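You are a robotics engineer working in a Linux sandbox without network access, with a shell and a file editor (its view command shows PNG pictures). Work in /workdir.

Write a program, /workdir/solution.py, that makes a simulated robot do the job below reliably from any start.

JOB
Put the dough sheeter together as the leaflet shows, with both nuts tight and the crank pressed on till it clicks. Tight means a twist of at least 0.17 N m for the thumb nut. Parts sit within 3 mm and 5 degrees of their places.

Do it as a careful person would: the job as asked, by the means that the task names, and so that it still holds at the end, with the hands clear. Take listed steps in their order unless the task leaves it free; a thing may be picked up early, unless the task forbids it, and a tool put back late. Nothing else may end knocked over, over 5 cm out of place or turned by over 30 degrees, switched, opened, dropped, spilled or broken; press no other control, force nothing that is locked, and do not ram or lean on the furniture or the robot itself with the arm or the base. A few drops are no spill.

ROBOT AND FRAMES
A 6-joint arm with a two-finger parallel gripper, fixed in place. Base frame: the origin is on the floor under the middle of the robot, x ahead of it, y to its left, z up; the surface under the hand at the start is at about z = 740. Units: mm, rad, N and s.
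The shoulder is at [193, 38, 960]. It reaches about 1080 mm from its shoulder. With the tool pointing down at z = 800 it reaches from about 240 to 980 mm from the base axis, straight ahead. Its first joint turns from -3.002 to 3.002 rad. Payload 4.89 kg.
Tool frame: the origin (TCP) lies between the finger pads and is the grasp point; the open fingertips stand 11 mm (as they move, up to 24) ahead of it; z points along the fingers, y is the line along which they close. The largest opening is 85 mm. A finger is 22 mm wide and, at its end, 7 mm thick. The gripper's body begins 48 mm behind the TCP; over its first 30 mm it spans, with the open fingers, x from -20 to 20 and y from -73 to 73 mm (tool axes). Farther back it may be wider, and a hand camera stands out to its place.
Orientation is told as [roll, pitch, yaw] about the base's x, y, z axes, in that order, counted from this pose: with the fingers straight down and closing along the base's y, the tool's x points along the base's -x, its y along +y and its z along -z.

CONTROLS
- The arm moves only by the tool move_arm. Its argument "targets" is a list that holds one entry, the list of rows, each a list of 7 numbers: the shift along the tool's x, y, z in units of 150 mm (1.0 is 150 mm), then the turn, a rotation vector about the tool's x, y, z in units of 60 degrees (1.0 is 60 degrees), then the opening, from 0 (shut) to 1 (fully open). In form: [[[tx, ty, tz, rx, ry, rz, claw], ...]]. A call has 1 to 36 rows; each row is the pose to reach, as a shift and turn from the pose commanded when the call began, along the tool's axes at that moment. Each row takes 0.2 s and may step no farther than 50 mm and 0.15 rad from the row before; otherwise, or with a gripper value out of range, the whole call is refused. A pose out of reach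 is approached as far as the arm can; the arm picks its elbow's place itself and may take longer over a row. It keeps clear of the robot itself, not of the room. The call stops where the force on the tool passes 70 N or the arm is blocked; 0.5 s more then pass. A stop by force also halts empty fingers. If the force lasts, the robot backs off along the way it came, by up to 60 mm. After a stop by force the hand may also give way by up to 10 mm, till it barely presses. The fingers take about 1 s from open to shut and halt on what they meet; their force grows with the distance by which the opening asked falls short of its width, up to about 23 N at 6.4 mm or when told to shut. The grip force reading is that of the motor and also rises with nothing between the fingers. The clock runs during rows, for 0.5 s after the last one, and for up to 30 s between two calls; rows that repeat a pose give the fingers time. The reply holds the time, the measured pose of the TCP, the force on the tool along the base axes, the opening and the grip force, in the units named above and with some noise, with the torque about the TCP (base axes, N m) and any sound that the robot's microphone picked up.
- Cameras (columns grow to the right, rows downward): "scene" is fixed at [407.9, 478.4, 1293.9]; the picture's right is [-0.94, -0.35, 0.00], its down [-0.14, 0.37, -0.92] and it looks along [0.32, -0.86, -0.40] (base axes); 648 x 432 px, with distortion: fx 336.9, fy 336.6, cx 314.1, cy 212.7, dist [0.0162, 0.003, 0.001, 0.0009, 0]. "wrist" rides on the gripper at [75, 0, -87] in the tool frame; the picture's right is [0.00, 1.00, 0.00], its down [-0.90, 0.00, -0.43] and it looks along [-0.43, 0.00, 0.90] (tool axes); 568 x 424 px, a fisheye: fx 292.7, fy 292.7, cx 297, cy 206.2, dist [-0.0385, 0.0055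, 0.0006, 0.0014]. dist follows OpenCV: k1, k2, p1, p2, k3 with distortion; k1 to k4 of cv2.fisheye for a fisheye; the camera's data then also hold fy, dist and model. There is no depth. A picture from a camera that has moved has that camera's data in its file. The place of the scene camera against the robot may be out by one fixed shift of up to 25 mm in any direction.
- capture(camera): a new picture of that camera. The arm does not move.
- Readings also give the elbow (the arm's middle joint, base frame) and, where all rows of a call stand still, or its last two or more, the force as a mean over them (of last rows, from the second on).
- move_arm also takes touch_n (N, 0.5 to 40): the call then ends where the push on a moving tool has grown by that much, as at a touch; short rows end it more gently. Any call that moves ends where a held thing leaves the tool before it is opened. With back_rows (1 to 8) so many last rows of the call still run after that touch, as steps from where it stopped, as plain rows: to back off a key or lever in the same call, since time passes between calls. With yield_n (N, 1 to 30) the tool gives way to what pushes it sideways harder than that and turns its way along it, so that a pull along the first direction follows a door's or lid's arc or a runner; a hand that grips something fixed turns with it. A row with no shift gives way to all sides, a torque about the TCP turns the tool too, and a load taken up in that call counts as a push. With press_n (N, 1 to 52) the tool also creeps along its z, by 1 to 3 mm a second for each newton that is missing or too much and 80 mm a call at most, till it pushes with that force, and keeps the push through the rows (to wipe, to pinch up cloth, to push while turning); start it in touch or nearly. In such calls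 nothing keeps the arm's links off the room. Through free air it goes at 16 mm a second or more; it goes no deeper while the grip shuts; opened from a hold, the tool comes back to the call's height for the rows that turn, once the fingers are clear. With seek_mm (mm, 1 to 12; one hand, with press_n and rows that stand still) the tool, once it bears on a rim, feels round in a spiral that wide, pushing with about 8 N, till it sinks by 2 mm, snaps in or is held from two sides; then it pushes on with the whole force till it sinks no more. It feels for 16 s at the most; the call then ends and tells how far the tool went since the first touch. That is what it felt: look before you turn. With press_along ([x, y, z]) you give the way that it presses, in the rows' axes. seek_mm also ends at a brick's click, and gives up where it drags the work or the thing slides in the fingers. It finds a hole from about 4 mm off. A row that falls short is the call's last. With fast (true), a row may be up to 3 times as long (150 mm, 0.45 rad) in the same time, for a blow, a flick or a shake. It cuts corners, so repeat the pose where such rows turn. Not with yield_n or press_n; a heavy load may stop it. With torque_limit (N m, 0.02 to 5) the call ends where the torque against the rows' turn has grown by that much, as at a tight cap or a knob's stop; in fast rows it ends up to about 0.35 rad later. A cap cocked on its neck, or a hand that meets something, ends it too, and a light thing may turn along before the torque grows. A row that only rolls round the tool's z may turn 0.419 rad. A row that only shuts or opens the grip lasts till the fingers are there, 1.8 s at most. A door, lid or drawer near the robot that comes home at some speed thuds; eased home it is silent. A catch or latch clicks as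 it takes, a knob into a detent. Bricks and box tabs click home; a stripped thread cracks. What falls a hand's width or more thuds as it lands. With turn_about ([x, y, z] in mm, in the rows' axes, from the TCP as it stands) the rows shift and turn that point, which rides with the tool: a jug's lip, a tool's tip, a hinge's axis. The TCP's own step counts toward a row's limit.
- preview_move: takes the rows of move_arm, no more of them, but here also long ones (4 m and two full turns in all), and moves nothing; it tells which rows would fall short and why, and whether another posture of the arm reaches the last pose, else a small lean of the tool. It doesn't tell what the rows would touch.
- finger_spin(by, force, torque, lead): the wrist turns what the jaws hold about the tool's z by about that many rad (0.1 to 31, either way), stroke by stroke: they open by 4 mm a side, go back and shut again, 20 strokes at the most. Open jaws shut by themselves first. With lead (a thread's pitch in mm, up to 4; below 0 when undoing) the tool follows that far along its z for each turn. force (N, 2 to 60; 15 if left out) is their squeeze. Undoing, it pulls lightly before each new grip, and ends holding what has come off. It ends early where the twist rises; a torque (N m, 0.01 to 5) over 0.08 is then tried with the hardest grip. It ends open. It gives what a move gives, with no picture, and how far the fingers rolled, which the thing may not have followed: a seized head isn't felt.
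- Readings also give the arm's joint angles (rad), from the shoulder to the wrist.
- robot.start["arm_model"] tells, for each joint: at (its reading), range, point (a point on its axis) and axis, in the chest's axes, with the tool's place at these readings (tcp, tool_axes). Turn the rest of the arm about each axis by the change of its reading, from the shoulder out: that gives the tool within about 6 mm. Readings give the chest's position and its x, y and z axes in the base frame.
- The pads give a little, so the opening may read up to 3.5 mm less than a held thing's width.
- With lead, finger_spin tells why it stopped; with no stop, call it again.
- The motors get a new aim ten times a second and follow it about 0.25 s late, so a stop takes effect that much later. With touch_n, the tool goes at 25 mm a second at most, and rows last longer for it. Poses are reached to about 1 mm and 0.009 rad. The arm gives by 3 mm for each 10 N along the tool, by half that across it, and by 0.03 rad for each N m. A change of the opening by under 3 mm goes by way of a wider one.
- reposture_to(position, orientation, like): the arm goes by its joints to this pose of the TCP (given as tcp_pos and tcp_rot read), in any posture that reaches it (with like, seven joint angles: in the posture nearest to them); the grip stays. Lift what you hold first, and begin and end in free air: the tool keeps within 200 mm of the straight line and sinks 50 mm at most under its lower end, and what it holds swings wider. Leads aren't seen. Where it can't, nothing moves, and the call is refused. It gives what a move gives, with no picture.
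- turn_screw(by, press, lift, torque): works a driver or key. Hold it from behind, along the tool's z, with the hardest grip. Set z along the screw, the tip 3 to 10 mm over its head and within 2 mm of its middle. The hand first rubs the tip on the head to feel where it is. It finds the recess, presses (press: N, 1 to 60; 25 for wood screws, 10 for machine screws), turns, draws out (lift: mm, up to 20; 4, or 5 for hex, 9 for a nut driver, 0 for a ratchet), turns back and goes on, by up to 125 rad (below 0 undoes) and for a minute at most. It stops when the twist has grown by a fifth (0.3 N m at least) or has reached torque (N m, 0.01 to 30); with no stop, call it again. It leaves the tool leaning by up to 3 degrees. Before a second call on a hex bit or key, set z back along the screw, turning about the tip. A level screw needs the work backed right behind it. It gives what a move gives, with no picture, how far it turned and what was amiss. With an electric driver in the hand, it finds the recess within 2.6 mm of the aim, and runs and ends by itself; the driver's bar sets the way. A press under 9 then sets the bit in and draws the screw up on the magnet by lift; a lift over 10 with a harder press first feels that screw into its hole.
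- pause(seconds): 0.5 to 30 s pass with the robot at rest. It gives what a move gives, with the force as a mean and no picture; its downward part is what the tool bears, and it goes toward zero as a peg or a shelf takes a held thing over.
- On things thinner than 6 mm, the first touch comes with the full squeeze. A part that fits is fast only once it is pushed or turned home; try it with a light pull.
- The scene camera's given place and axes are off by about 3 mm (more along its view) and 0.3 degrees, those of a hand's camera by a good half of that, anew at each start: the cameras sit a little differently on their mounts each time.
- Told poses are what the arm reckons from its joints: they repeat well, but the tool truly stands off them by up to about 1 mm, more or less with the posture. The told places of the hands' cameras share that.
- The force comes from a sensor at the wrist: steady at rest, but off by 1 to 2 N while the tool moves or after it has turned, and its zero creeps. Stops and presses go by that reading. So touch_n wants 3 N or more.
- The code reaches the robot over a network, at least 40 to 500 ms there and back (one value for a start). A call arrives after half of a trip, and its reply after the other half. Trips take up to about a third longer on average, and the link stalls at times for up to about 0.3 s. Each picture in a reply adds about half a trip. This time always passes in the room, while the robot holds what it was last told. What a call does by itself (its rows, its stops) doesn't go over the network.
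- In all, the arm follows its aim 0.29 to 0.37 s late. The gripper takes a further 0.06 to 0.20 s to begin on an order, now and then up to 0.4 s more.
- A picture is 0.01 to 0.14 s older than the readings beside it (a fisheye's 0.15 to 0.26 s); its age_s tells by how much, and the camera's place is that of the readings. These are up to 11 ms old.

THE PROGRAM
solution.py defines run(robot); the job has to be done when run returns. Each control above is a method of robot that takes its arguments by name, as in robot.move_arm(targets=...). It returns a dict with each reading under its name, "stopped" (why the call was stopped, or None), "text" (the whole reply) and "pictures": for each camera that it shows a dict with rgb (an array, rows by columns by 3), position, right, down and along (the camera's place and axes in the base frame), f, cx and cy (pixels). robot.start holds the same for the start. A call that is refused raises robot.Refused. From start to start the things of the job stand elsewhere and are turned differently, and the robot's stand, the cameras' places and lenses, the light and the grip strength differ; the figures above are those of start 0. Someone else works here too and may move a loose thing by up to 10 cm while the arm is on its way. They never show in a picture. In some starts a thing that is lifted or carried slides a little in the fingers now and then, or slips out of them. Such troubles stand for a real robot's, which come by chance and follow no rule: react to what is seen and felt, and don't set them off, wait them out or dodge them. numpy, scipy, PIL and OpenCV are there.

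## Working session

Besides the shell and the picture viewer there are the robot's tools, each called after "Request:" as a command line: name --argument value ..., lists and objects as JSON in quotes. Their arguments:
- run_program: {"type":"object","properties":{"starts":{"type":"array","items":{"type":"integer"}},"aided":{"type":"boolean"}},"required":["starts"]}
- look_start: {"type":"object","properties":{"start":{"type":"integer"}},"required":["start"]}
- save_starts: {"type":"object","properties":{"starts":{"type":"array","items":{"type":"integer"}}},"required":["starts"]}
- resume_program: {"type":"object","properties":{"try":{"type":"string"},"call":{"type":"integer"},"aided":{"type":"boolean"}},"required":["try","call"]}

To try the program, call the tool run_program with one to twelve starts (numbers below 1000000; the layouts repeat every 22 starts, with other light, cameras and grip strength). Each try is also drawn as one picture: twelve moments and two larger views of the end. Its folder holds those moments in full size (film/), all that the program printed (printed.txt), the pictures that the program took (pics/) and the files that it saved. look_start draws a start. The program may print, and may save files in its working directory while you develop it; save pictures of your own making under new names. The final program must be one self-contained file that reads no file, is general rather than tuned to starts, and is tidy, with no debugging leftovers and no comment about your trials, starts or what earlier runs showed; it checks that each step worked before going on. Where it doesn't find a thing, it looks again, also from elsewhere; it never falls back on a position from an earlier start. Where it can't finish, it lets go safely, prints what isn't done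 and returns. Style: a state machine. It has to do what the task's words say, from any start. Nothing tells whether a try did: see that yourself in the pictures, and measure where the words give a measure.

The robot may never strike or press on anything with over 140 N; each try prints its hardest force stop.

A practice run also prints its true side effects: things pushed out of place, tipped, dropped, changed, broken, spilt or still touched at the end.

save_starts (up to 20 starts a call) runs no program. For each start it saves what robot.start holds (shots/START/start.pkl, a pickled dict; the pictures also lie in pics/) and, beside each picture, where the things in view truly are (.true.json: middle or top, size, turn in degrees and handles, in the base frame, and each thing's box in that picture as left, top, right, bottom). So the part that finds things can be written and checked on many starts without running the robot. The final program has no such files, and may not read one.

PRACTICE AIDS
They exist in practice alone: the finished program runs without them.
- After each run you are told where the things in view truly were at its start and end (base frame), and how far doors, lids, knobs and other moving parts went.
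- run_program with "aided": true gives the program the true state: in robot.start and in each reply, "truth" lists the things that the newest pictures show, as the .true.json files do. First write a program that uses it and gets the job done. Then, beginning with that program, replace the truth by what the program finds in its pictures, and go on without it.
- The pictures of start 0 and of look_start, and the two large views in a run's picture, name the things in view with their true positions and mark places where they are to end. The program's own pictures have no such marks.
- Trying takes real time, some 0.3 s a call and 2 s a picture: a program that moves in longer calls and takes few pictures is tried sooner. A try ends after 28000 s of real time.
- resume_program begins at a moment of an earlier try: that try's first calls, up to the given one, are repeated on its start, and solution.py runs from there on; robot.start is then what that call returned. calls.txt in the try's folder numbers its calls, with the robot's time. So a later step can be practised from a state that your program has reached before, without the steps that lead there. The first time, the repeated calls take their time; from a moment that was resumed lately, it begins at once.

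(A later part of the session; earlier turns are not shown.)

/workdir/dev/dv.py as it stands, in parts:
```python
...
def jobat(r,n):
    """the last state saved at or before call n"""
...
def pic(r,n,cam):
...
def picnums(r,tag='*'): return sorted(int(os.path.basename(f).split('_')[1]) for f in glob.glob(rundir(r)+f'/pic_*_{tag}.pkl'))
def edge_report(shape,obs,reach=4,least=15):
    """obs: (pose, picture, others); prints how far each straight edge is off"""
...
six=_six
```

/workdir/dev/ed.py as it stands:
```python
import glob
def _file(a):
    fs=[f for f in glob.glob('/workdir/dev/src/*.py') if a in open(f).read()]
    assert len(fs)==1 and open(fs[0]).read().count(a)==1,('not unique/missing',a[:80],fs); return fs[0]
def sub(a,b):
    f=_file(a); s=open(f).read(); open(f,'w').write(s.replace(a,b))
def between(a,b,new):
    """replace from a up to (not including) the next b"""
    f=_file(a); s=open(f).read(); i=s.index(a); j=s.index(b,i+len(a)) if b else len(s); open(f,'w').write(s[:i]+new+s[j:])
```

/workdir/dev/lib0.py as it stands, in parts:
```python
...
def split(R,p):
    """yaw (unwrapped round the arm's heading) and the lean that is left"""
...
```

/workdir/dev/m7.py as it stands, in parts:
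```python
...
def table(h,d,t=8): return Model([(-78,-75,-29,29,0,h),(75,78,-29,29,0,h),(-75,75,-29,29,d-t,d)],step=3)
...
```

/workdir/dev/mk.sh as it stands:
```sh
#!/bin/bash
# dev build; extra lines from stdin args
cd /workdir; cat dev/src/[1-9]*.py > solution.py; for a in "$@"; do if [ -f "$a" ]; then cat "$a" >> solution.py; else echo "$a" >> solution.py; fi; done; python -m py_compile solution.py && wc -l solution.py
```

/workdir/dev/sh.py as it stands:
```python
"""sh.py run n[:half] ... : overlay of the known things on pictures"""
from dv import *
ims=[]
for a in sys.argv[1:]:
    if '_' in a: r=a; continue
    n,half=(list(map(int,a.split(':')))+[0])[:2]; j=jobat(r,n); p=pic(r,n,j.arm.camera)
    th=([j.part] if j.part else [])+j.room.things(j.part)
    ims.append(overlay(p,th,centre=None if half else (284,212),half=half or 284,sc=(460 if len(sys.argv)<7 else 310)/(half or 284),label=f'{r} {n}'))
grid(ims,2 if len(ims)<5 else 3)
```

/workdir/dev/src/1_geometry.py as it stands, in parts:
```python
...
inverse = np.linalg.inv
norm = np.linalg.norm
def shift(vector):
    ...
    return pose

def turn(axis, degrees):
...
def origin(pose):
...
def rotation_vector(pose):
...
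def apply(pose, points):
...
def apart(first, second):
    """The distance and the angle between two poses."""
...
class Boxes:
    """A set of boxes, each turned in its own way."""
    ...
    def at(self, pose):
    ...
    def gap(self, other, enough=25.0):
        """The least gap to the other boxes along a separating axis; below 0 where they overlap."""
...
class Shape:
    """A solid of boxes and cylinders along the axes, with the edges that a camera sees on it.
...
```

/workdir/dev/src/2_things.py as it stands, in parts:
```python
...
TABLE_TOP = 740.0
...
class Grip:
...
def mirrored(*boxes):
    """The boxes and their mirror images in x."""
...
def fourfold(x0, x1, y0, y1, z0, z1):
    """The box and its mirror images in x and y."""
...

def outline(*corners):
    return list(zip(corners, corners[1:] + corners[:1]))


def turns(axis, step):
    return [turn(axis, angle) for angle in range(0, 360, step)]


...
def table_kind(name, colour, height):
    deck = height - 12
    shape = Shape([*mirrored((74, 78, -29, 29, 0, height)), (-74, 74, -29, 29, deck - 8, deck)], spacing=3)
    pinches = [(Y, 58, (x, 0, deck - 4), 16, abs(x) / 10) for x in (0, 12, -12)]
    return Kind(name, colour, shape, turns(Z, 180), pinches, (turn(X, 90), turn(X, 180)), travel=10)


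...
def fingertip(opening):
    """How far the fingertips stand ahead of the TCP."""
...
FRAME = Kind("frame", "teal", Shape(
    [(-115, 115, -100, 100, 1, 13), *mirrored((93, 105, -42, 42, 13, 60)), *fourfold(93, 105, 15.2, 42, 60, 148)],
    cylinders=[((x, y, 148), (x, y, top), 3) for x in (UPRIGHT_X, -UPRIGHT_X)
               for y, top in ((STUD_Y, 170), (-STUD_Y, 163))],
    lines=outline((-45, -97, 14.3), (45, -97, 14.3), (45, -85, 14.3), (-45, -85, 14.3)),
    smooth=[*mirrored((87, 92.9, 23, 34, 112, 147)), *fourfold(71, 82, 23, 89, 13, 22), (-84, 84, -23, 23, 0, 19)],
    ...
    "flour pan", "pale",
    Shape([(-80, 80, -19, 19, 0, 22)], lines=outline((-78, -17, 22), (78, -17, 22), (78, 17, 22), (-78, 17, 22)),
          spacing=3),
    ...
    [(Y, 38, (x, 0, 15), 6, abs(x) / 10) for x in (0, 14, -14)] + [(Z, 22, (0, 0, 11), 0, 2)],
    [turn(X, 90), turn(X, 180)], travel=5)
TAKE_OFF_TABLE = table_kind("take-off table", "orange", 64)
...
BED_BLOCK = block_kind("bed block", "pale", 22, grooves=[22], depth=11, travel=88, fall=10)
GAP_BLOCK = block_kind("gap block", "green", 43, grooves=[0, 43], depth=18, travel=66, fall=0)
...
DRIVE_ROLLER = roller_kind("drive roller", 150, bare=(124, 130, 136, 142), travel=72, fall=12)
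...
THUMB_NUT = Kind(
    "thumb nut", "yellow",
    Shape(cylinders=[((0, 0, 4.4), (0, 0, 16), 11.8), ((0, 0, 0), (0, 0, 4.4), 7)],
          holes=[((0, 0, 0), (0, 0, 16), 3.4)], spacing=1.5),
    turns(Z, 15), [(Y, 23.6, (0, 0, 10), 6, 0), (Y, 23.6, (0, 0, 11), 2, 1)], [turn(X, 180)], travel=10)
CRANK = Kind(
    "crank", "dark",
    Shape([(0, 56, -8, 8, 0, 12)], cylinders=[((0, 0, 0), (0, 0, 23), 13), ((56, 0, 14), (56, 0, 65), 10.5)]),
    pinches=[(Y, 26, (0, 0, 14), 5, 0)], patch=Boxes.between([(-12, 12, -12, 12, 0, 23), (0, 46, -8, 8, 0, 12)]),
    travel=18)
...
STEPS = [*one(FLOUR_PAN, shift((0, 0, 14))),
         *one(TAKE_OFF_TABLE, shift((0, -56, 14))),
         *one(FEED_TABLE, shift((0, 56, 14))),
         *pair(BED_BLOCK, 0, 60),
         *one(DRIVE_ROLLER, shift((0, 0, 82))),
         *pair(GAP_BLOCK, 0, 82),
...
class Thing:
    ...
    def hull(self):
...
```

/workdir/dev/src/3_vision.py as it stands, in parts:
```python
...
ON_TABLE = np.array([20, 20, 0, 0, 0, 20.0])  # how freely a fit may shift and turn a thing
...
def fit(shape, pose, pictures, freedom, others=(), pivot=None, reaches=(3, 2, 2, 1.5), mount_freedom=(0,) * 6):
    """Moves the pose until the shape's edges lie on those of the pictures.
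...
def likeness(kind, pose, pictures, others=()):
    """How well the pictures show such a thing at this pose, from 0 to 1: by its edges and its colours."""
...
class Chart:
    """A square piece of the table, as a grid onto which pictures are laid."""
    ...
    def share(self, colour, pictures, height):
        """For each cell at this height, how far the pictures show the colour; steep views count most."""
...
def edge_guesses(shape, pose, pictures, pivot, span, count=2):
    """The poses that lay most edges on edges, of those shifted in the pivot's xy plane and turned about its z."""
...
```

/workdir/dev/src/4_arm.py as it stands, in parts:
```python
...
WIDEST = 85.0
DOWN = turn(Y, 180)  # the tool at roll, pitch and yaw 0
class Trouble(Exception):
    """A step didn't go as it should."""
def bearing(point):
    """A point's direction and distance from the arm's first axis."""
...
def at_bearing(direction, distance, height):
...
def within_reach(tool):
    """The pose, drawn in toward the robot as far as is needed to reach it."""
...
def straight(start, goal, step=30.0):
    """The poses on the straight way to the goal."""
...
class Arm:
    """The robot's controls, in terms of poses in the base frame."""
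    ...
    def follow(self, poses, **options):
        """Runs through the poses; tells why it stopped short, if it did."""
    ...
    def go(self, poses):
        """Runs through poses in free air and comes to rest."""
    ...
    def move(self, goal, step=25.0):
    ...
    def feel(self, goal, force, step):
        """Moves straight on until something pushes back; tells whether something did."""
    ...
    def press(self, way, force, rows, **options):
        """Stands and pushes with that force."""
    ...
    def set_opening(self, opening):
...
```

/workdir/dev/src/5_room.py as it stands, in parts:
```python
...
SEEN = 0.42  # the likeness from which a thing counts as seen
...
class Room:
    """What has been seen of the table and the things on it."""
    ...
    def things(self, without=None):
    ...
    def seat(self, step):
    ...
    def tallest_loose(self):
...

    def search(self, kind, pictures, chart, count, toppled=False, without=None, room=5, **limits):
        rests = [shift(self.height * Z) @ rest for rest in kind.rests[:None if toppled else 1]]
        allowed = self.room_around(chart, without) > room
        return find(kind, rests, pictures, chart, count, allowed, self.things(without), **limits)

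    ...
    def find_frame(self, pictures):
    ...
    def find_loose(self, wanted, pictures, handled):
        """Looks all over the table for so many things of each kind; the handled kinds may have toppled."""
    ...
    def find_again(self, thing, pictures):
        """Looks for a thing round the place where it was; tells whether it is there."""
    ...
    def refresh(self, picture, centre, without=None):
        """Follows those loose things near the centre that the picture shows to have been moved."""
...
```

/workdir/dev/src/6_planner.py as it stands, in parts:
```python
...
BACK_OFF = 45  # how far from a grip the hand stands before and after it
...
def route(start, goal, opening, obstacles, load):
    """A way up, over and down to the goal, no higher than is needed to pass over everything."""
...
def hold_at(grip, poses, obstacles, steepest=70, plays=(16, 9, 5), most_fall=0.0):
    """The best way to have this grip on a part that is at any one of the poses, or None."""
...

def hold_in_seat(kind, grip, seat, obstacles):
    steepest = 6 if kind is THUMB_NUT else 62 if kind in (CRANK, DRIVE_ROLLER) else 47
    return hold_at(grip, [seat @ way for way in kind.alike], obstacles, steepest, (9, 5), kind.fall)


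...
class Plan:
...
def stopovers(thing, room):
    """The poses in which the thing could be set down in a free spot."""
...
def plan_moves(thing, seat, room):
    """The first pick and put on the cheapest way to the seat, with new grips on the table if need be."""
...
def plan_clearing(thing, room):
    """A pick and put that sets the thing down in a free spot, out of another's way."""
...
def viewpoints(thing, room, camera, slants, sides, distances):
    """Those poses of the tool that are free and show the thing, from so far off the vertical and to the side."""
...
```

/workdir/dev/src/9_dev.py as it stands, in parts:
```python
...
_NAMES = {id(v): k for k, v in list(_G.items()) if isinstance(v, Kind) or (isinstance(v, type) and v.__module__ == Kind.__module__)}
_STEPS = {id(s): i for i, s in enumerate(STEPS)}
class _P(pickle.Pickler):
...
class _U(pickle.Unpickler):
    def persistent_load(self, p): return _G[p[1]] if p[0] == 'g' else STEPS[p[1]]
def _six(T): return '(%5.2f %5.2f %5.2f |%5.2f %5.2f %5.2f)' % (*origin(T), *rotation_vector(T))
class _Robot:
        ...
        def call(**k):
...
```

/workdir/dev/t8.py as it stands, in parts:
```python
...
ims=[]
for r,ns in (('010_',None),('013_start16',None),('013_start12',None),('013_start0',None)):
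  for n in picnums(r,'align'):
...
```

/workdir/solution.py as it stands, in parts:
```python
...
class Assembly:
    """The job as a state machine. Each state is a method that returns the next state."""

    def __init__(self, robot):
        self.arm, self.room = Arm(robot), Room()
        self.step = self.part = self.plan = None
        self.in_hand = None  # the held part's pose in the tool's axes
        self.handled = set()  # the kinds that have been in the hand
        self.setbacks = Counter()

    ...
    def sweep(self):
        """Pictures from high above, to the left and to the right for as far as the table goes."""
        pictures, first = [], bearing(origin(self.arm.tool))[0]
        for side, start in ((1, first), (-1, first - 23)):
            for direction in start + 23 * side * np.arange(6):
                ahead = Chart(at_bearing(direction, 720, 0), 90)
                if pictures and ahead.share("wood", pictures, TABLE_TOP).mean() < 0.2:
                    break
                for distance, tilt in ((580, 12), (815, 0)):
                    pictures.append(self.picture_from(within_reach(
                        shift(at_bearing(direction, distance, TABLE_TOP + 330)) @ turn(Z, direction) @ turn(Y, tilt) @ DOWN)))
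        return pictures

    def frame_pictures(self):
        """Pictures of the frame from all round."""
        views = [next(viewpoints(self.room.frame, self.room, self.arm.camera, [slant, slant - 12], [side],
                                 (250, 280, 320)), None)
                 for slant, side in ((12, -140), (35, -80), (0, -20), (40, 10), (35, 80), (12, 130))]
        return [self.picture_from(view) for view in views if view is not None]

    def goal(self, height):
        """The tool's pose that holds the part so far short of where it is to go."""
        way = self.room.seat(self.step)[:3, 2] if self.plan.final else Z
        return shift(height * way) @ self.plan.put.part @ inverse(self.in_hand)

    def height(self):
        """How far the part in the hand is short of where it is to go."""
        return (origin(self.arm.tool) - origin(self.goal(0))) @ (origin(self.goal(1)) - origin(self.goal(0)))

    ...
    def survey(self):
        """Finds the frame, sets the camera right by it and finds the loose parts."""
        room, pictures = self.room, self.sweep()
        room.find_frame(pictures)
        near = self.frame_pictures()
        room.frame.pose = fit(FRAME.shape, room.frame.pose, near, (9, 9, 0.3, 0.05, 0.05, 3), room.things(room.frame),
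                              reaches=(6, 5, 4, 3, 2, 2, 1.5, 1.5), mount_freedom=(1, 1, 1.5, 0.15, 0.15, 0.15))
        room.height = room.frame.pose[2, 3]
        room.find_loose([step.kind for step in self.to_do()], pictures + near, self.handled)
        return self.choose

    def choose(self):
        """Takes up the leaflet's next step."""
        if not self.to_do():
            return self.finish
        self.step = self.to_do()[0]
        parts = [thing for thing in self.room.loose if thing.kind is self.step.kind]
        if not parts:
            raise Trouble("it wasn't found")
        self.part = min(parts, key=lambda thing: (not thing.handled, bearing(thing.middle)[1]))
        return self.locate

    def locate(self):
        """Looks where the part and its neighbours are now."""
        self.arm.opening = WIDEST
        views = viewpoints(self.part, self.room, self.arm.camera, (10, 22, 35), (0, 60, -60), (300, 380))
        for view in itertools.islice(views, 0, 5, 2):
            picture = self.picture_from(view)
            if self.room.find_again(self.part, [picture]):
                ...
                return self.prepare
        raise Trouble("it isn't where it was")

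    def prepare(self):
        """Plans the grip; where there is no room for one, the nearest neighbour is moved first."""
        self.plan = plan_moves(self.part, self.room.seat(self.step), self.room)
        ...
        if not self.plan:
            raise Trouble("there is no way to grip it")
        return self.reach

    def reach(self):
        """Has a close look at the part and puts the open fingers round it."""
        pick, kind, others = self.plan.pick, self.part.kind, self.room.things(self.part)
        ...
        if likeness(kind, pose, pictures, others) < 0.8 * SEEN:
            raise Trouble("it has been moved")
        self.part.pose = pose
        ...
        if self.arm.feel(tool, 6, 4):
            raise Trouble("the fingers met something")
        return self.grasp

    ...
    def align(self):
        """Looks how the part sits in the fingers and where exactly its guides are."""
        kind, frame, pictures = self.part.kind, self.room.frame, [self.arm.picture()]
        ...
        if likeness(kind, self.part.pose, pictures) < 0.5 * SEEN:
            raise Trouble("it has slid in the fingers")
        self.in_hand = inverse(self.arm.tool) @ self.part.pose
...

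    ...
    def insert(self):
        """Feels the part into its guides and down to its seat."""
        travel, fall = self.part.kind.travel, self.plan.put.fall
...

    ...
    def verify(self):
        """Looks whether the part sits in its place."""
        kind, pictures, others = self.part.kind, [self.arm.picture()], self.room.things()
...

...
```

View /workdir/v/m.png

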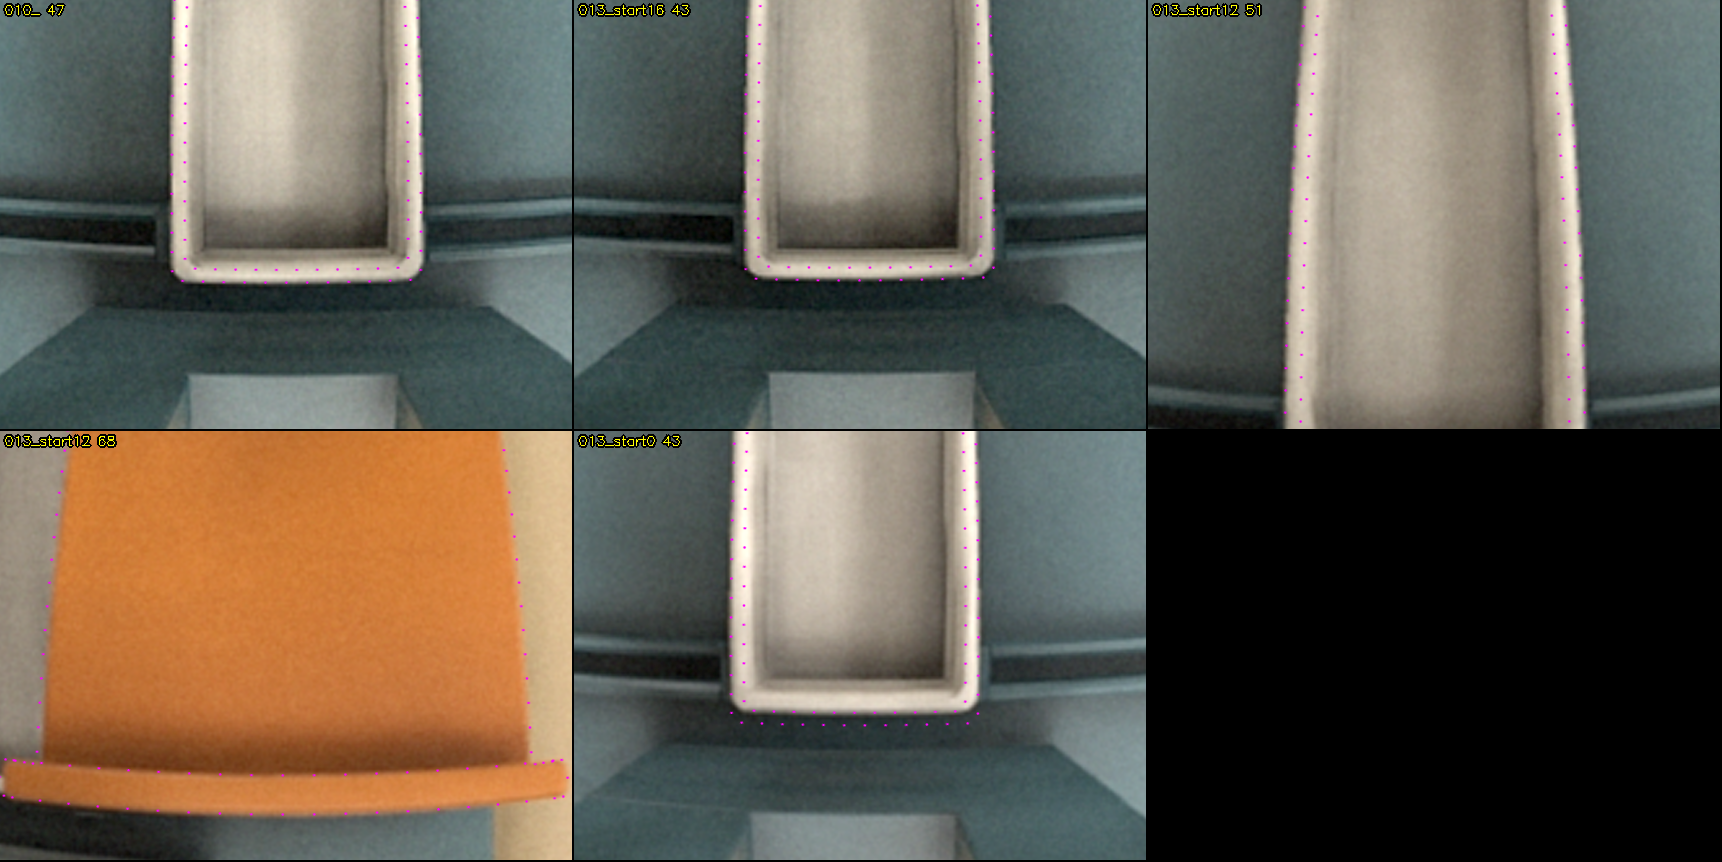

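```bash
cd /workdir/dev; export OMP_NUM_THREADS=1 OPENBLAS_NUM_THREADS=1; python - <<'E'
from ed import *
between('''    Shape([(-80, 80, -19, 19, 0, 22)], lines''','    turns(Z, 180),\n    [(Y, 38','''    Shape([(-80, 80, -19, 19, 0, 3), *mirrored((77, 80, -19, 19, 3, 22)), *fourfold(0, 77, 16, 19, 3, 22)], spacing=3),
''')
sub("[turn(X, 90), turn(X, 180)], travel=5)","[turn(X, 90), turn(X, 180)], patch=Boxes.between((-80, 80, -19, 19, 0, 22)), travel=5)")
sub("(-74, 74, -29, 29, deck - 8, deck)","(-74, 74, -28.75, 28.75, deck - 8, deck)")
sub("(74, 78, -29, 29, 0, height)","(74, 78, -28.75, 28.75, 0, height)")
E
cat > t7.py <<'E'
from dv import *
r='013_start0'; j=jobat(r,148); cam=j.arm.camera; room=j.room
st=STEPS[0]; t=room.fitted[st]; ns=[49,74,80,90,96,106,113,123,130]
P=[pic(r,n,cam) for n in ns]; O=[[x for x in jobat(r,n).room.things()+[jobat(r,n).part] if x.kind is not t.kind] for n in ns]
pose=fit(t.kind.shape,room.seat(st),P[4:],(3,3,.01,.01,.01,1),O[4],reaches=(5,4,3,2,2))
print(st.name,six(inverse(room.frame.pose)@pose)); edge_report(t.kind.shape,[(pose,p,o) for p,o in zip(P,O)],3,30)
obs=[]
for r in ('010_','013_start0','013_start12','013_start16'):
    ns=picnums(r,'survey')[-6:]; j=jobat(r,ns[-1]); obs+=[(j.room.frame.pose,pic(r,n,j.arm.camera),j.room.loose) for n in ns]
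    print(r,origin(j.room.frame.pose),rotation_vector(j.room.frame.pose),[six(inverse(j.room.frame.pose)@fit(FRAME.shape,j.room.frame.pose,[o[1]],(3,3,3,0,0,1),o[2]))[:18] for o in obs[-6:]])
for i,o in enumerate(obs): o[1].n=i
edge_report(FRAME.shape,obs,3,120)
E
python t7.py
```

```text
flour pan ( 0.89  0.49 14.00 |-0.00 -0.00 -0.25)
   ('*', -16.0, 22.0) n 332 views 8 y-0.11(0.3) z+0.42(1.1) res 0.49
   ('*', -19.0, 22.0) n 268 views 7 y+0.29(0.3) z-0.25(1.1) res 0.36
   ('*', 16.0, 22.0) n 339 views 8 y+0.24(0.5) z-0.27(1.4) res 0.50
   ('*', 19.0, 22.0) n 317 views 7 y+0.43(0.6) z-0.54(1.5) res 0.24
   (-77.0, '*', 22.0) n 77 views 9 x+0.21(0.3) z+1.77(1.8) res 0.51
   (-80.0, '*', 22.0) n 92 views 9 x+0.19(0.3) z+0.26(1.0) res 0.17
   (77.0, '*', 22.0) n 49 views 6 x+0.61(0.5) z+2.66(0.8) res 0.34
   (80.0, '*', 22.0) n 58 views 6 x-0.26(0.4) z+0.27(0.7) res 0.16
010_ [ 530.55 -481.28  739.93] [  -0.02   -0.05 -134.95] ['(-0.07 -0.00  0.31', '(-0.05  0.00  0.26', '(-0.10 -0.00 -0.29', '( 0.15  0.26 -0.22', '( 0.07 -0.18 -0.18', '(-0.33  0.10  0.22']
013_start0 [ 495.02 -445.44  739.85] [  -0.01   -0.01 -134.97] ['( 0.12  0.07  0.17', '(-0.08  0.09 -0.05', '(-0.03  0.04  0.07', '(-0.16  0.29 -0.42', '(-0.02  0.07 -0.17', '( 0.05 -0.00  0.04']
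013_start12 [ 459.44 -480.48  739.97] [   0.01    0.06 -134.92] ['( 0.07 -0.03  0.05', '(-0.07  0.00  0.35', '(-0.11  0.03  0.09', '(-0.26  0.27 -0.54', '( 0.03  0.04 -0.30', '(-0.05  0.15  0.14']
013_start16 [ 530.71 -481.3   740.2 ] [  -0.     -0.06 -134.99] ['(-0.02 -0.11  0.21', '(-0.05  0.08 -0.18', '(-0.08 -0.08  0.20', '( 0.06  0.29 -0.28', '( 0.04 -0.02  0.14', '(-0.00  0.04  0.06']
   ('*', -100.0, 13.0) n 1520 views 24 y+0.54(0.7) z+0.00(2.0) res 0.41
   ('*', -15.2, 148.0) n 179 views 24 y+0.16(0.3) z-1.46(0.7) res 0.27
   ('*', -42.0, 148.0) n 186 views 24 y+0.13(0.3) z-0.48(0.7) res 0.24
   ('*', -85.0, 14.3) n 706 views 24 y-0.03(0.4) z+0.49(1.3) res 0.09
   ('*', -97.0, 14.3) n 614 views 23 y-0.19(0.7) z+0.18(2.1) res 0.13
   ('*', 100.0, 13.0) n 1647 views 24 y+0.15(0.7) z-0.19(1.6) res 0.12
   ('*', 15.2, 148.0) n 190 views 24 y-0.18(0.3) z-1.51(0.8) res 0.28
   ('*', 42.0, 148.0) n 157 views 24 y-0.09(0.4) z-0.19(0.8) res 0.24
   (-105.0, '*', 148.0) n 290 views 24 x+0.11(0.4) z-0.30(0.6) res 0.25
   (-105.0, '*', 60.0) n 177 views 22 x+0.23(0.7) z+0.23(1.3) res 0.17
   (-105.0, -15.2, '*') n 400 views 19 x+0.62(1.1) y-0.10(0.5) res 0.23
   (-105.0, -42.0, '*') n 279 views 12 x+0.16(0.9) y+0.26(0.6) res 0.17
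   (-105.0, 15.2, '*') n 457 views 20 x+0.15(0.5) y+0.16(0.4) res 0.44
   (-105.0, 42.0, '*') n 280 views 11 x-0.16(0.5) y-0.26(0.4) res 0.14
   (-115.0, '*', 13.0) n 610 views 23 x-0.07(0.9) z-0.38(1.6) res 0.14
   (-93.0, '*', 13.0) n 482 views 20 x-0.24(0.8) z+0.57(2.1) res 0.30
   (-93.0, '*', 148.0) n 341 views 24 x-0.31(0.4) z-0.16(0.6) res 0.31
   (-93.0, '*', 60.0) n 233 views 24 x-0.16(0.4) z-0.20(1.0) res 0.12
   (-93.0, -15.2, '*') n 575 views 22 x-0.61(0.7) y+0.22(0.4) res 0.36
   (-93.0, -42.0, '*') n 855 views 20 x-0.26(0.6) y+0.34(0.4) res 0.16
   (-93.0, 15.2, '*') n 636 views 24 x-0.38(0.7) y+0.04(0.3) res 0.25
   (-93.0, 42.0, '*') n 796 views 20 x-0.36(1.0) y-0.18(0.4) res 0.19
   (105.0, '*', 148.0) n 282 views 24 x-0.07(0.3) z-0.11(0.6) res 0.25
   (105.0, '*', 60.0) n 170 views 23 x-0.14(0.6) z+0.30(1.2) res 0.17
   (105.0, -15.2, '*') n 434 views 20 x+0.26(1.1) y-0.40(0.6) res 0.21
   (105.0, -42.0, '*') n 211 views 9 x-0.39(0.6) y-0.11(0.6) res 0.22
   (105.0, 15.2, '*') n 465 views 19 x-0.08(0.4) y+0.38(0.5) res 0.32
   (105.0, 42.0, '*') n 270 views 8 x-0.20(0.4) y-0.13(0.4) res 0.17
   (115.0, '*', 13.0) n 563 views 24 x-0.04(0.8) z-0.22(1.5) res 0.20
   (93.0, '*', 13.0) n 361 views 20 x+0.66(0.8) z-0.50(2.5) res 0.46
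   (93.0, '*', 148.0) n 311 views 24 x+0.20(0.3) z-0.03(0.6) res 0.28
   (93.0, '*', 60.0) n 189 views 24 x+0.27(0.4) z-0.41(1.0) res 0.20
   (93.0, -15.2, '*') n 530 views 22 x+0.68(0.6) y+0.13(0.4) res 0.44
   (93.0, -42.0, '*') n 799 views 23 x+0.52(0.6) y+0.34(0.5) res 0.16
   (93.0, 15.2, '*') n 613 views 24 x+0.29(0.6) y+0.14(0.4) res 0.30
   (93.0, 42.0, '*') n 643 views 20 x+0.59(0.9) y-0.18(0.4) res 0.18
```

```bash
cd /workdir/dev; export OMP_NUM_THREADS=1 OPENBLAS_NUM_THREADS=1; python - <<'E'
from ed import *
between('''    Shape([(-80, 80, -19, 19, 0, 3), *mirr''','    turns(Z, 180),\n    [(Y, 38','''    Shape([(-80, 80, -19, 19, 0, 3)], lines=rectangle(-80, 80, -19, 19, 22) + rectangle(-77, 77, -16, 16, 3),
          smooth=[*mirrored((77, 80, -19, 19, 3, 22)), *fourfold(0, 77, 16, 19, 3, 22)], spacing=3),
''')
between('def outline(*corners)','def turns(','''def rectangle(x0, x1, y0, y1, z):
    corners = [(x0, y0, z), (x1, y0, z), (x1, y1, z), (x0, y1, z)]
    return list(zip(corners, corners[1:] + corners[:1]))


''')
sub("outline((-45, -97, 14.3), (45, -97, 14.3), (45, -85, 14.3), (-45, -85, 14.3))","rectangle(-45, 45, -97, -85, 14.5)")
sub('''    def search(self, kind''','''    def lay_down(self, thing):
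        """Notes a thing that has left the hand as lying on the table below."""
        thing.pose = shift((self.height - apply(thing.pose, thing.kind.shape.corners)[:, 2].min()) * Z) @ thing.pose
        self.loose.append(thing)

    def search(self, kind''')
sub('''def hold_in_seat(kind, grip, seat, obstacles):
    steepest = 6 if kind is THUMB_NUT else 62 if kind in (CRANK, DRIVE_ROLLER) else 47
''','''def hold_in_seat(kind, grip, seat, obstacles):
    steepest = 3 if kind is THUMB_NUT else 62 if kind in (CRANK, DRIVE_ROLLER) else 47
''')
E
cat > src/7_job.py <<'E'
# ---------------------------------------------------------------------------------------- the job

HOVER = 14  # how far over its guides a part is held for the last look
MOST_SETBACKS = 9  # for each step; a new grip on the table counts as one


class Assembly:
    """The job as a state machine. Each state is a method that returns the next state."""

    def __init__(self, robot):
        self.arm, self.room = Arm(robot), Room()
        self.step = STEPS[0]
        self.part = self.plan = None
        self.in_hand = None  # the held part's pose in the tool's axes
        self.handled = set()  # the kinds that have been in the hand
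        self.setbacks = Counter()

    def run(self, state):
        while state:
            try:
                state = state()
            except Trouble as trouble:
                state = self.after(trouble)

    def after(self, trouble):
        print(f"{self.step.name}: {trouble}")
        self.setbacks[self.step] += 1
        return self.recover if self.setbacks[self.step] <= MOST_SETBACKS + 2 else self.finish

    # helpers

    def to_do(self):
        return [step for step in STEPS if step not in self.room.fitted]

    def holding(self):
        return self.in_hand is not None and -4 < self.arm.width - self.plan.grip.width < 2

    def travel(self, goal):
        load = None if self.in_hand is None else self.part.kind.shape.hull.at(self.in_hand)
        obstacles = self.room.obstacles(floor=self.room.tallest_loose())
        self.arm.go(route(self.arm.aim, goal, max(self.arm.width, self.arm.opening), obstacles, load))

    def picture_from(self, tool):
        self.travel(tool)
        return self.arm.picture()

    def sweep(self):
        """Pictures from high above, to the left and to the right for as far as the table goes."""
        pictures, first = [], bearing(origin(self.arm.tool))[0] + 9 * (self.setbacks[self.step] % 3)
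        stations = [(580, 12), (815, 0)]
        for side, start in ((1, first), (-1, first - 23)):
            for direction in start + 23 * side * np.arange(6):
                ahead = Chart(at_bearing(direction, 720, 0), 90)
                if pictures and ahead.share("wood", pictures, TABLE_TOP).mean() < 0.2:
                    break
                for distance, tilt in stations:
                    tool = shift(at_bearing(direction, distance, TABLE_TOP + 330)) @ turn(Z, direction) @ turn(Y, tilt)
                    pictures.append(self.picture_from(within_reach(tool @ DOWN)))
                stations.reverse()
        return pictures

    def frame_pictures(self):
        """Pictures of the frame from all round."""
        views = [next(viewpoints(self.room.frame, self.room, self.arm.camera, [slant, slant - 12], [side],
                                 (250, 280, 320)), None)
                 for slant, side in ((12, -140), (35, -80), (0, -20), (40, 10), (35, 80), (12, 130))]
        return [self.picture_from(view) for view in views if view is not None]

    def way_out(self):
        return self.room.seat(self.step)[:3, 2] if self.plan.final else Z

    def goal(self, height):
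        """The tool's pose that holds the part so far short of where it is to go."""
        return shift(height * self.way_out()) @ self.plan.put.part @ inverse(self.in_hand)

    def height(self):
        """How far the part in the hand is short of where it is to go."""
        return (origin(self.arm.tool) - origin(self.goal(0))) @ self.way_out()

    def look_at_hand(self, picture):
        """Sees how the part sits in the fingers; tells whether it has slid."""
        kind, pictures, others = self.part.kind, [picture], self.room.things()
        pads = self.arm.tool @ shift((fingertip(self.arm.width) - 8) * Z) @ turn(X, 90)
        firm = fit(kind.shape, self.arm.tool @ self.in_hand, pictures, (0.5, 0.1, 0.3, 0.1, 0.1, 0.1), others, pads)
        guesses = [firm, *edge_guesses(kind.shape, firm, pictures, pads, 25)]
        poses = [firm] + [fit(kind.shape, guess, pictures, (3, 3, 0.3, 0.2, 0.2, 4), others, pads, (6, 4, 3, 2, 2))
                          for guess in guesses]
        scores = [likeness(kind, pose, pictures, others) + 0.08 * (pose is firm) for pose in poses]
        if not self.holding() or max(scores) < 0.7 * SEEN:
            raise Trouble("it has slid far in the fingers")
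        self.part.pose = poses[np.argmax(scores)]
        self.in_hand = inverse(self.arm.tool) @ self.part.pose
        distance, angle = apart(firm, self.part.pose)
        return distance > 1.5 or angle > 2.5

    def present_grip(self):
        return Grip(inverse(self.in_hand), self.plan.grip.width, 0)

    # states

    def survey(self):
        """Finds the frame, sets the camera right by it and finds the loose parts."""
        self.arm.opening = WIDEST
        room, pictures = self.room, self.sweep()
        room.find_frame(pictures)
        near = self.frame_pictures()
        room.frame.pose = fit(FRAME.shape, room.frame.pose, near, (9, 9, 0.3, 0.05, 0.05, 3), room.things(room.frame),
                              reaches=(6, 5, 4, 3, 2, 2, 1.5, 1.5), mount_freedom=(1, 1, 1.5, 0.15, 0.15, 0.15))
        room.height = room.frame.pose[2, 3]
        room.find_loose([step.kind for step in self.to_do()], pictures + near, self.handled)
        return self.choose

    def choose(self):
        """Takes up the leaflet's next step."""
        if not self.to_do() or self.setbacks[self.to_do()[0]] > MOST_SETBACKS:
            return self.finish
        self.step = self.to_do()[0]
        parts = [thing for thing in self.room.loose if thing.kind is self.step.kind]
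        if not parts:
            raise Trouble("it wasn't found")
        self.part = min(parts, key=lambda thing: (not thing.handled, bearing(thing.middle)[1]))
        return self.locate

    def locate(self):
        """Looks where the part and its neighbours are now."""
        views = viewpoints(self.part, self.room, self.arm.camera, (10, 22, 35), (0, 60, -60), (300, 380))
        self.arm.opening = WIDEST
        for view in itertools.islice(views, 0, 5, 2):
            picture = self.picture_from(view)
            if self.room.find_again(self.part, [picture]):
                self.room.refresh(picture, self.part.middle, self.part)
                return self.prepare
        self.room.loose.remove(self.part)
        raise Trouble("it isn't where it was")

    def prepare(self):
        """Plans the grip; where there is no room for one, the nearest neighbour is moved first."""
        self.plan = plan_moves(self.part, self.room.seat(self.step), self.room)
        if not self.plan:
            gaps = {thing: thing.hull.gap(self.part.hull, 99) for thing in self.room.loose if thing is not self.part}
            if min(gaps.values(), default=99) < 60:
                self.part = min(gaps, key=gaps.get)
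                self.plan = plan_clearing(self.part, self.room)
        if not self.plan:
            raise Trouble("there is no way to grip it")
        self.setbacks[self.step] += not self.plan.final
        return self.reach

    def reach(self):
        """Has a close look at the part and puts the open fingers round it."""
        pick, kind, others = self.plan.pick, self.part.kind, self.room.things(self.part)
        self.arm.opening = pick.opening
        pictures = [self.picture_from(pick.tool @ shift(-BACK_OFF * Z))]
        pose = fit(kind.shape, pick.part, pictures, ON_TABLE / 8, others, reaches=(4, 3, 2, 2))
        if likeness(kind, pose, pictures, others) < 0.8 * SEEN:
            raise Trouble("it has been moved")
        self.part.pose = pose
        tool = pose @ self.plan.grip.tool
        if self.arm.follow(straight(tool @ shift(-BACK_OFF * Z), tool, 4), touch_n=6):
            self.arm.move(tool @ shift(-BACK_OFF * Z))
            raise Trouble("the fingers met something")
        return self.grasp

    def grasp(self):
        self.in_hand = inverse(self.plan.grip.tool)
        self.part.handled = True
        self.handled.add(self.part.kind)
        self.arm.set_opening(0)
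        if not self.holding():
            self.in_hand = None
            self.arm.set_opening(self.plan.pick.opening)
            self.arm.move(self.arm.aim @ shift(-BACK_OFF * Z))
            raise Trouble("the fingers didn't get hold of it")
        self.room.loose.remove(self.part)
        self.arm.move(shift(20 * Z) @ self.arm.aim, 6)
        return self.carry

    def carry(self):
        self.travel(self.goal(HOVER + self.plan.final * self.part.kind.travel))
        return self.align if self.plan.final else self.set_down

    def align(self):
        """Looks how the part sits in the fingers and where exactly its guides are."""
        kind, frame, picture = self.part.kind, self.room.frame, self.arm.picture()
        if self.look_at_hand(picture):
            put = hold_in_seat(kind, self.present_grip(), self.room.seat(self.step), self.room.obstacles())
            if not put or apart(put.tool, self.arm.tool)[1] > 15:
                raise Trouble("it has slid in the fingers")
            self.plan.put = put
        seen = fit(FRAME.shape, frame.pose, [picture], (0.5, 0.5, 0.05, 0, 0, 0.05),
                   [self.part, *self.room.things(frame)], shift(origin(self.goal(0))))
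        self.plan.put.part = seen @ inverse(frame.pose) @ self.plan.put.part
        frame.pose = seen
        return self.screw if kind is THUMB_NUT else self.press_on if kind is CRANK else self.insert

    def set_down(self):
        self.arm.feel(self.goal(-6), 3, 1.5)
        return self.release

    def insert(self):
        """Feels the part into its guides and down to its seat."""
        travel, fall = self.part.kind.travel, self.plan.put.fall
        heights = [*np.arange(travel + 4, travel - 5, -1.5), *np.arange(travel - 5, fall + 3, -4),
                   *np.arange(min(travel - 5, fall + 3), fall or -2, -1.5), fall or -2]
        self.arm.move(self.goal(travel + 6))
        self.arm.follow(map(self.goal, heights), touch_n=5)
        if self.holding() and self.height() > fall + 1.5:
            self.arm.press(-Z, 9, 3, seek_mm=3)
        if not self.holding() or self.height() > fall + 3:
            raise Trouble("it didn't go down to its seat")
        return self.release

    def screw(self):
        return None

    def press_on(self):
        return None

    def release(self):
        self.arm.set_opening(self.plan.put.opening)
        self.part.pose, self.in_hand = self.plan.put.part, None
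        if not self.plan.final:
            self.room.loose.append(self.part)
        self.arm.move(self.arm.aim @ shift(-BACK_OFF * Z), 10)
        return self.verify if self.plan.final else self.choose

    def verify(self):
        """Looks whether the part sits in its place."""
        kind, pictures, others = self.part.kind, [self.arm.picture()], self.room.things()
        self.part.pose = self.room.seat(self.step)
        pose = fit(kind.shape, self.part.pose, pictures, (0.3, 0.3, 2, 0.5, 0.5, 0.5), others, reaches=(5, 4, 3, 2, 2))
        self.part.score = likeness(kind, pose, pictures, others)
        self.room.fitted[self.step] = self.part
        return self.choose

    def recover(self):
        """Frees the hand: a part that it still holds is set down on the table."""
        if self.holding():
            if self.plan.final and norm(np.cross(origin(self.arm.tool) - origin(self.goal(0)), self.way_out())) < 6:
                self.arm.move(shift((self.part.kind.travel + HOVER - self.height()) * self.way_out()) @ self.arm.aim, 5)
            grip = self.present_grip()
            put = hold_at(grip, stopovers(self.part, self.room), self.room.obstacles(), 62, (16,))
            if not put:
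                raise Trouble("there is no way to set it down")
            self.plan = Plan(put.cost, grip, self.plan.pick, put, False)
            return self.carry
        if self.in_hand is not None:
            self.part.pose, self.in_hand = self.arm.tool @ self.in_hand, None
            self.room.lay_down(self.part)
        missing = len(self.room.loose) < len(self.to_do())
        return self.survey if missing and self.setbacks[self.step] <= MOST_SETBACKS else self.choose

    def finish(self):
        for step in self.to_do():
            print(f"Not done: the {step.name} isn't in its place.")
        return None


E
cat > x1.py <<'E'
_run = run
def run(robot):
    global SCRIPT
    nut = robot.start['tcp_pos'][0] < 330
    STEPS[:] = [s for s in STEPS if (s.name in ('left cap bar', 'left thumb nut') if nut else s.kind in (BED_BLOCK, DRIVE_ROLLER, GAP_BLOCK, CRANK))]
    _run(robot)
def screw(self):
    a = self.arm
    a.move(self.goal(16)); a.feel(self.goal(0), 3, 1); print('height', self.height())
    a.picture()
    for k in range(4):
        s = a.call('finger_spin', by=25, force=15, torque=0.25, lead=1); print(a.reply['text'].split('chest axes')[-1][70:], self.height())
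        if s: break
    return self.release
def press_on(self):
    a = self.arm; w = self.way_out()
    a.move(self.goal(24)); a.feel(self.goal(-5), 4, 1); print('height', self.height())
    a.picture()
    a.press(-w, 10, 3, seek_mm=3); print('height', self.height())
    for f in (15, 20, 30, 40):
        a.press(-w, f, 8); print(f, 'height', self.height(), a.reply['text'].split('chest axes')[-1][70:])
    a.picture()
    return self.release
Assembly.screw, Assembly.press_on = screw, press_on
MOST_SETBACKS = 3
E
sed -i "s/_STEPS = {id(s): i for i, s in enumerate(STEPS)}/_ALL = list(STEPS); _STEPS = {id(s): i for i, s in enumerate(STEPS)}/; s/else STEPS\[p\[1\]\]/else _ALL[p[1]]/" src/9_dev.py; ./mk.sh dev/x1.py
```

```text
1492 solution.py
```

Request:
run_program --starts '[0,14]'

```text
start 0: the program ran to its end; ended at 161 s after 63 calls; force stops 0; side effects: none; picture: runs/014_start0/film.png
truly, at the start (base frame, mm): feed table middle [756.0, -345.0, 789.0], turned -127.0 degrees; take-off table middle [663.0, -314.0, 772.0], turned -137.0 degrees; flour pan middle [441.0, -848.0, 751.0], turned -174.0 degrees; bed block middle [878.0, -218.0, 751.0], turned -4.0 degrees; bed block middle [271.0, -442.0, 751.0], turned 109.0 degrees; gap block middle [878.0, -363.0, 761.0], turned 41.0 degrees; gap block middle [223.0, -497.0, 761.0], turned -96.0 degrees; top block middle [350.0, -623.0, 750.0], turned 172.0 degrees; top block middle [152.0, -543.0, 750.0], turned -11.0 degrees; plain roller middle [656.0, -180.0, 774.0], turned -44.0 degrees; drive roller middle [592.0, -138.0, 774.0], turned -34.0 degrees; finger guard middle [391.0, -669.0, 776.0], turned -136.0 degrees; cap bar middle [166.0, -607.0, 746.0], turned 131.0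 degrees; cap bar middle [109.0, -691.0, 746.0], turned 59.0 degrees; thumb nut middle [430.0, -279.0, 748.0], turned -2.0 degrees; thumb nut middle [332.0, -542.0, 748.0], turned -139.0 degrees
truly, at the end (base frame, mm): feed table middle [756.0, -345.0, 789.0], turned -127.0 degrees; take-off table middle [663.0, -314.0, 772.0], turned -137.0 degrees; flour pan middle [441.0, -848.0, 751.0], turned -174.0 degrees; bed block middle [878.0, -218.0, 751.0], turned -4.0 degrees; bed block middle [271.0, -442.0, 751.0], turned 109.0 degrees; gap block middle [878.0, -363.0, 761.0], turned 41.0 degrees; gap block middle [223.0, -497.0, 761.0], turned -96.0 degrees; top block middle [350.0, -623.0, 750.0], turned 172.0 degrees; top block middle [152.0, -543.0, 750.0], turned -11.0 degrees; plain roller middle [656.0, -180.0, 774.0], turned -35.0 degrees; drive roller middle [592.0, -138.0, 774.0], turned -27.0 degrees; finger guard middle [391.0, -669.0, 776.0], turned -136.0 degrees; cap bar middle [565.0, -376.0, 894.0], turned -135.0 degrees; cap bar middle [109.0, -691.0, 746.0], turned 59.0 degrees; thumb nut middle [430.0, -279.0, 748.0], turned -2.0 degrees; thumb nut middle [533.0, -218.0, 758.0], turned 179.0 degrees
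height 6.403725450151108
ers rolled: 2.967
strokes: 2
stopped: the grip shut on nothing 3.8035795332451388

start 14: the program ran to its end; ended at 243 s after 95 calls; force stops 0; side effects: none; picture: runs/014_start14/film.png
truly, at the start (base frame, mm): feed table middle [831.0, -338.0, 789.0], turned 119.0 degrees; take-off table middle [894.0, -253.0, 772.0], turned -45.0 degrees; flour pan middle [344.0, -635.0, 751.0], turned -126.0 degrees; bed block middle [817.0, -126.0, 751.0], turned 151.0 degrees; bed block middle [386.0, -496.0, 751.0], turned -81.0 degrees; gap block middle [752.0, -488.0, 761.0], turned -129.0 degrees; gap block middle [634.0, -613.0, 761.0], turned 167.0 degrees; top block middle [113.0, -647.0, 750.0], turned -142.0 degrees; top block middle [240.0, -740.0, 750.0], turned -23.0 degrees; plain roller middle [689.0, -124.0, 774.0], turned -45.0 degrees; drive roller middle [626.0, -80.0, 774.0], turned -35.0 degrees; finger guard middle [433.0, -720.0, 776.0], turned -146.0 degrees; cap bar middle [218.0, -430.0, 746.0], turned 135.0 degrees; cap bar middle [298.0, -456.0, 746.0], turned -35.0 degrees; thumb nut middle [513.0, -219.0, 748.0], turned -174.0 degrees; thumb nut middle [393.0, -322.0, 748.0], turned 33.0 degrees
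truly, at the end (base frame, mm): feed table middle [831.0, -338.0, 789.0], turned 119.0 degrees; take-off table middle [894.0, -253.0, 772.0], turned -45.0 degrees; flour pan middle [339.0, -631.0, 751.0], turned -124.0 degrees; bed block middle [600.0, -340.0, 811.0], turned 45.0 degrees; bed block middle [335.0, -546.0, 751.0], turned -126.0 degrees; gap block middle [752.0, -488.0, 761.0], turned -129.0 degrees; gap block middle [634.0, -613.0, 761.0], turned 167.0 degrees; top block middle [113.0, -647.0, 750.0], turned -142.0 degrees; top block middle [240.0, -740.0, 750.0], turned -23.0 degrees; plain roller middle [689.0, -124.0, 774.0], turned -45.0 degrees; drive roller middle [626.0, -80.0, 774.0], turned -35.0 degrees; finger guard middle [433.0, -720.0, 776.0], turned -146.0 degrees; cap bar middle [218.0, -430.0, 746.0], turned 135.0 degrees; cap bar middle [298.0, -456.0, 746.0], turned -35.0 degrees; thumb nut middle [393.0, -322.0, 748.0], turned 33.0 degrees; crank middle [210.0, -556.0, 775.0], turned 49.0 degrees
right bed block: it wasn't found
right bed block: the fingers met something
Not done: the right bed block isn't in its place.
Not done: the drive roller isn't in its place.
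Not done: the left gap block isn't in its place.
Not done: the right gap block isn't in its place.
Not done: the crank isn't in its place.
```

```bash
cd /workdir/runs; sed -n '/^ALIGN/,/^CHOOSE/p' 014_start0/log.txt | cut -c1-230; sed -n '/^VERIFY/,$p' 014_start14/log.txt | grep -v "move_a[0-9]*  p" | cut -c1-200; cd ../dev; python sh.py 014_start0 $(ls ../runs/014_start0 | grep -E "pic_.*(align|screw|verify)" | tail -3 | cut -d_ -f2)
```

```text
ALIGN [left cap bar] call 41 cpu 12
      fit look_at_hand  ( 0.08 -0.56  0.03 |-0.03 -0.00 -0.02)
      fit look_at_hand  (-0.02  0.03  0.34 |-0.32 -0.01 -0.06)
      fit look_at_hand  (-0.02  0.03  0.34 |-0.32 -0.01 -0.06)
      fit look_at_hand  (-0.02  0.17  0.28 | 2.15 -0.01 -0.06)
      likeness look_at_hand cap bar 0.74
      likeness look_at_hand cap bar 0.75
      likeness look_at_hand cap bar 0.75
      likeness look_at_hand cap bar 0.75
      fit align frame ( 0.10 -0.22  0.00 | 0.00 -0.00 -0.01)
INSERT [left cap bar] call 42 cpu 12
    #43 t102 move_a2  p[-98.7  -0.2 202.8] F[ 0.3  2.6 -0.8] M[-0.35 -0.11  0.13] w24.2 g22  
    #44 t106 move_a15 {'touch_n': 5} p[-98.9  -0.5 173.8] F[0.1 0.2 2.9] M[-0.14  0.01 -0.  ] w24.2 g22  
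RELEASE [left cap bar] call 44 cpu 12
    #45 t108 move_a3  p[-98.9  -0.6 173.9] F[0.1 0.1 0. ] M[-0.04  0.02 -0.01] w33.1 g0  
    #46 t110 move_a6  p[-98.4  -0.4 217.6] F[ 0.2  0.4 -0.4] M[-0.08  0.04 -0.04] w33.1 g0  
VERIFY [left cap bar] call 46 cpu 12
      fit verify  ( 0.29 -0.30  0.23 | 0.36  0.10 -0.06)
      likeness verify cap bar 0.73
CHOOSE [left cap bar] call 47 cpu 12
ALIGN [left thumb nut] call 55 cpu 13
      fit look_at_hand  (-0.23 -0.01  0.01 |-0.00  0.00  0.00)
      fit look_at_hand  (-2.25  0.00 -1.65 | 0.00  0.85 -0.00)
      fit look_at_hand  (-0.56  0.05 -0.22 | 0.01  1.96 -0.00)
      fit look_at_hand  (-0.29  0.05 -0.52 | 0.01 -3.62 -0.00)
      likeness look_at_hand thumb nut 0.12
      likeness look_at_hand thumb nut 0.63
      likeness look_at_hand thumb nut 0.68
      likeness look_at_hand thumb nut 0.68
      fit align frame (-0.15  0.11 -0.01 |-0.00  0.00  0.03)
SCREW [left thumb nut] call 56 cpu 13
    #57 t133 move_a2  p[-98.3 -32.3 207.9] F[-0.   1.8 -0.5] M[-0.24 -0.04  0.04] w22.2 g22  
    #58 t136 move_a17 {'touch_n': 3} p[-97.9 -32.3 197.7] F[-0.4 -0.1  0.4] M[ 0.04 -0.04 -0.02] w22.2 g23 row 12: touch 
    #60 t157 finger {'by': 25, 'force': 15, 'torque': 0.25, 'lead': 1} p[-98.  -32.  195.1] F[0.6 0.4 0.2] M[-0.06  0.06  0.04] w0.0 g19 the grip shut on nothing heard: thud / fingers rolled: 2.967 / strokes: 2
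RELEASE [left thumb nut] call 60 cpu 13
    #61 t159 move_a3  p[-98.  -32.  195.1] F[0.4 0.2 0.1] M[-0.01  0.04  0.02] w32.8 g0  
    #62 t161 move_a6  p[-98.6 -31.  240.5] F[ 0.1  0.2 -0.2] M[-0.01 -0.04  0.03] w32.8 g0  
VERIFY [left thumb nut] call 62 cpu 14
      fit verify  ( 0.03  0.01 -0.22 |-0.03  0.02  0.00)
      likeness verify thumb nut 0.00
CHOOSE [left thumb nut] call 63 cpu 14
VERIFY [left bed block] call 45 cpu 18
      fit verify  ( 0.62 -0.05 -0.23 | 0.07  0.18  0.18)
      likeness verify bed block 0.00
CHOOSE [left bed block] call 46 cpu 18
TROUBLE it wasn't found
RECOVER [right bed block] call 46 cpu 18
SURVEY [right bed block] call 46 cpu 18
      fit survey frame (-0.18 -0.00  0.14 |-0.04  0.01 -0.00)
CHOOSE [right bed block] call 78 cpu 41
LOCATE [right bed block] call 78 cpu 41
      fit find_again  (-0.14 -0.30  0.00 | 0.00  0.00  0.26)
      likeness find_again bed block 0.64
      likeness find_again bed block 0.64
      likeness find_again bed block 0.61
      likeness find_again bed block 0.47
      likeness find_again bed block 0.42
      likeness find_again bed block 0.37
      likeness find_again bed block 0.36
      likeness refresh crank 0.55
PREPARE [right bed block] call 80 cpu 42
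REACH [right bed block] call 80 cpu 46
      fit reach  (-0.10  0.16  0.00 | 0.00  0.00  0.01)
      likeness reach bed block 0.76
    #83 t212 move_a12 {'touch_n': 6} p[166.8 -44.   34.1] F[ 0.  -0.1  0.3] M[ 0.01 -0.01  0.01] w40.0 g0  
GRASP [right bed block] call 83 cpu 46
CARRY [right bed block] call 85 cpu 46
SET_DOWN [right bed block] call 86 cpu 46
    #87 t221 move_a17 {'touch_n': 3} p[233.4 -23.2  51.5] F[-0.1 -0.4 -0.4] M[ 0.06 -0.02 -0.01] w24.1 g29 row 3: touch 
RELEASE [right bed block] call 87 cpu 46
CHOOSE [right bed block] call 89 cpu 46
LOCATE [right bed block] call 89 cpu 46
      fit find_again  (-0.86  0.19  0.00 | 0.00  0.00  1.08)
      likeness find_again bed block 0.48
      likeness find_again bed block 0.50
      likeness find_again bed block 0.42
      likeness find_again bed block 0.38
      likeness find_again bed block 0.36
      likeness find_again bed block 0.34
      likeness refresh crank 0.63
PREPARE [right bed block] call 91 cpu 48
REACH [right bed block] call 91 cpu 52
      fit reach  ( 0.42  0.00  0.24 | 0.00 -0.51 -0.00)
      likeness reach bed block 0.34
    #94 t241 move_a12 {'touch_n': 6} p[229.5   7.4  38.4] F[0.5 0.5 0.8] M[-0.06 -0.03  0.01] w40.3 g0 row 12: touch 
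TROUBLE the fingers met something
RECOVER [right bed block] call 95 cpu 52
CHOOSE [right bed block] call 95 cpu 52
FINISH [right bed block] call 95 cpu 52
END mount (-0.49 -1.25 -1.87 |-0.18 -0.03 -0.15) calls 95 cpu 52 wall 262 left 5
```

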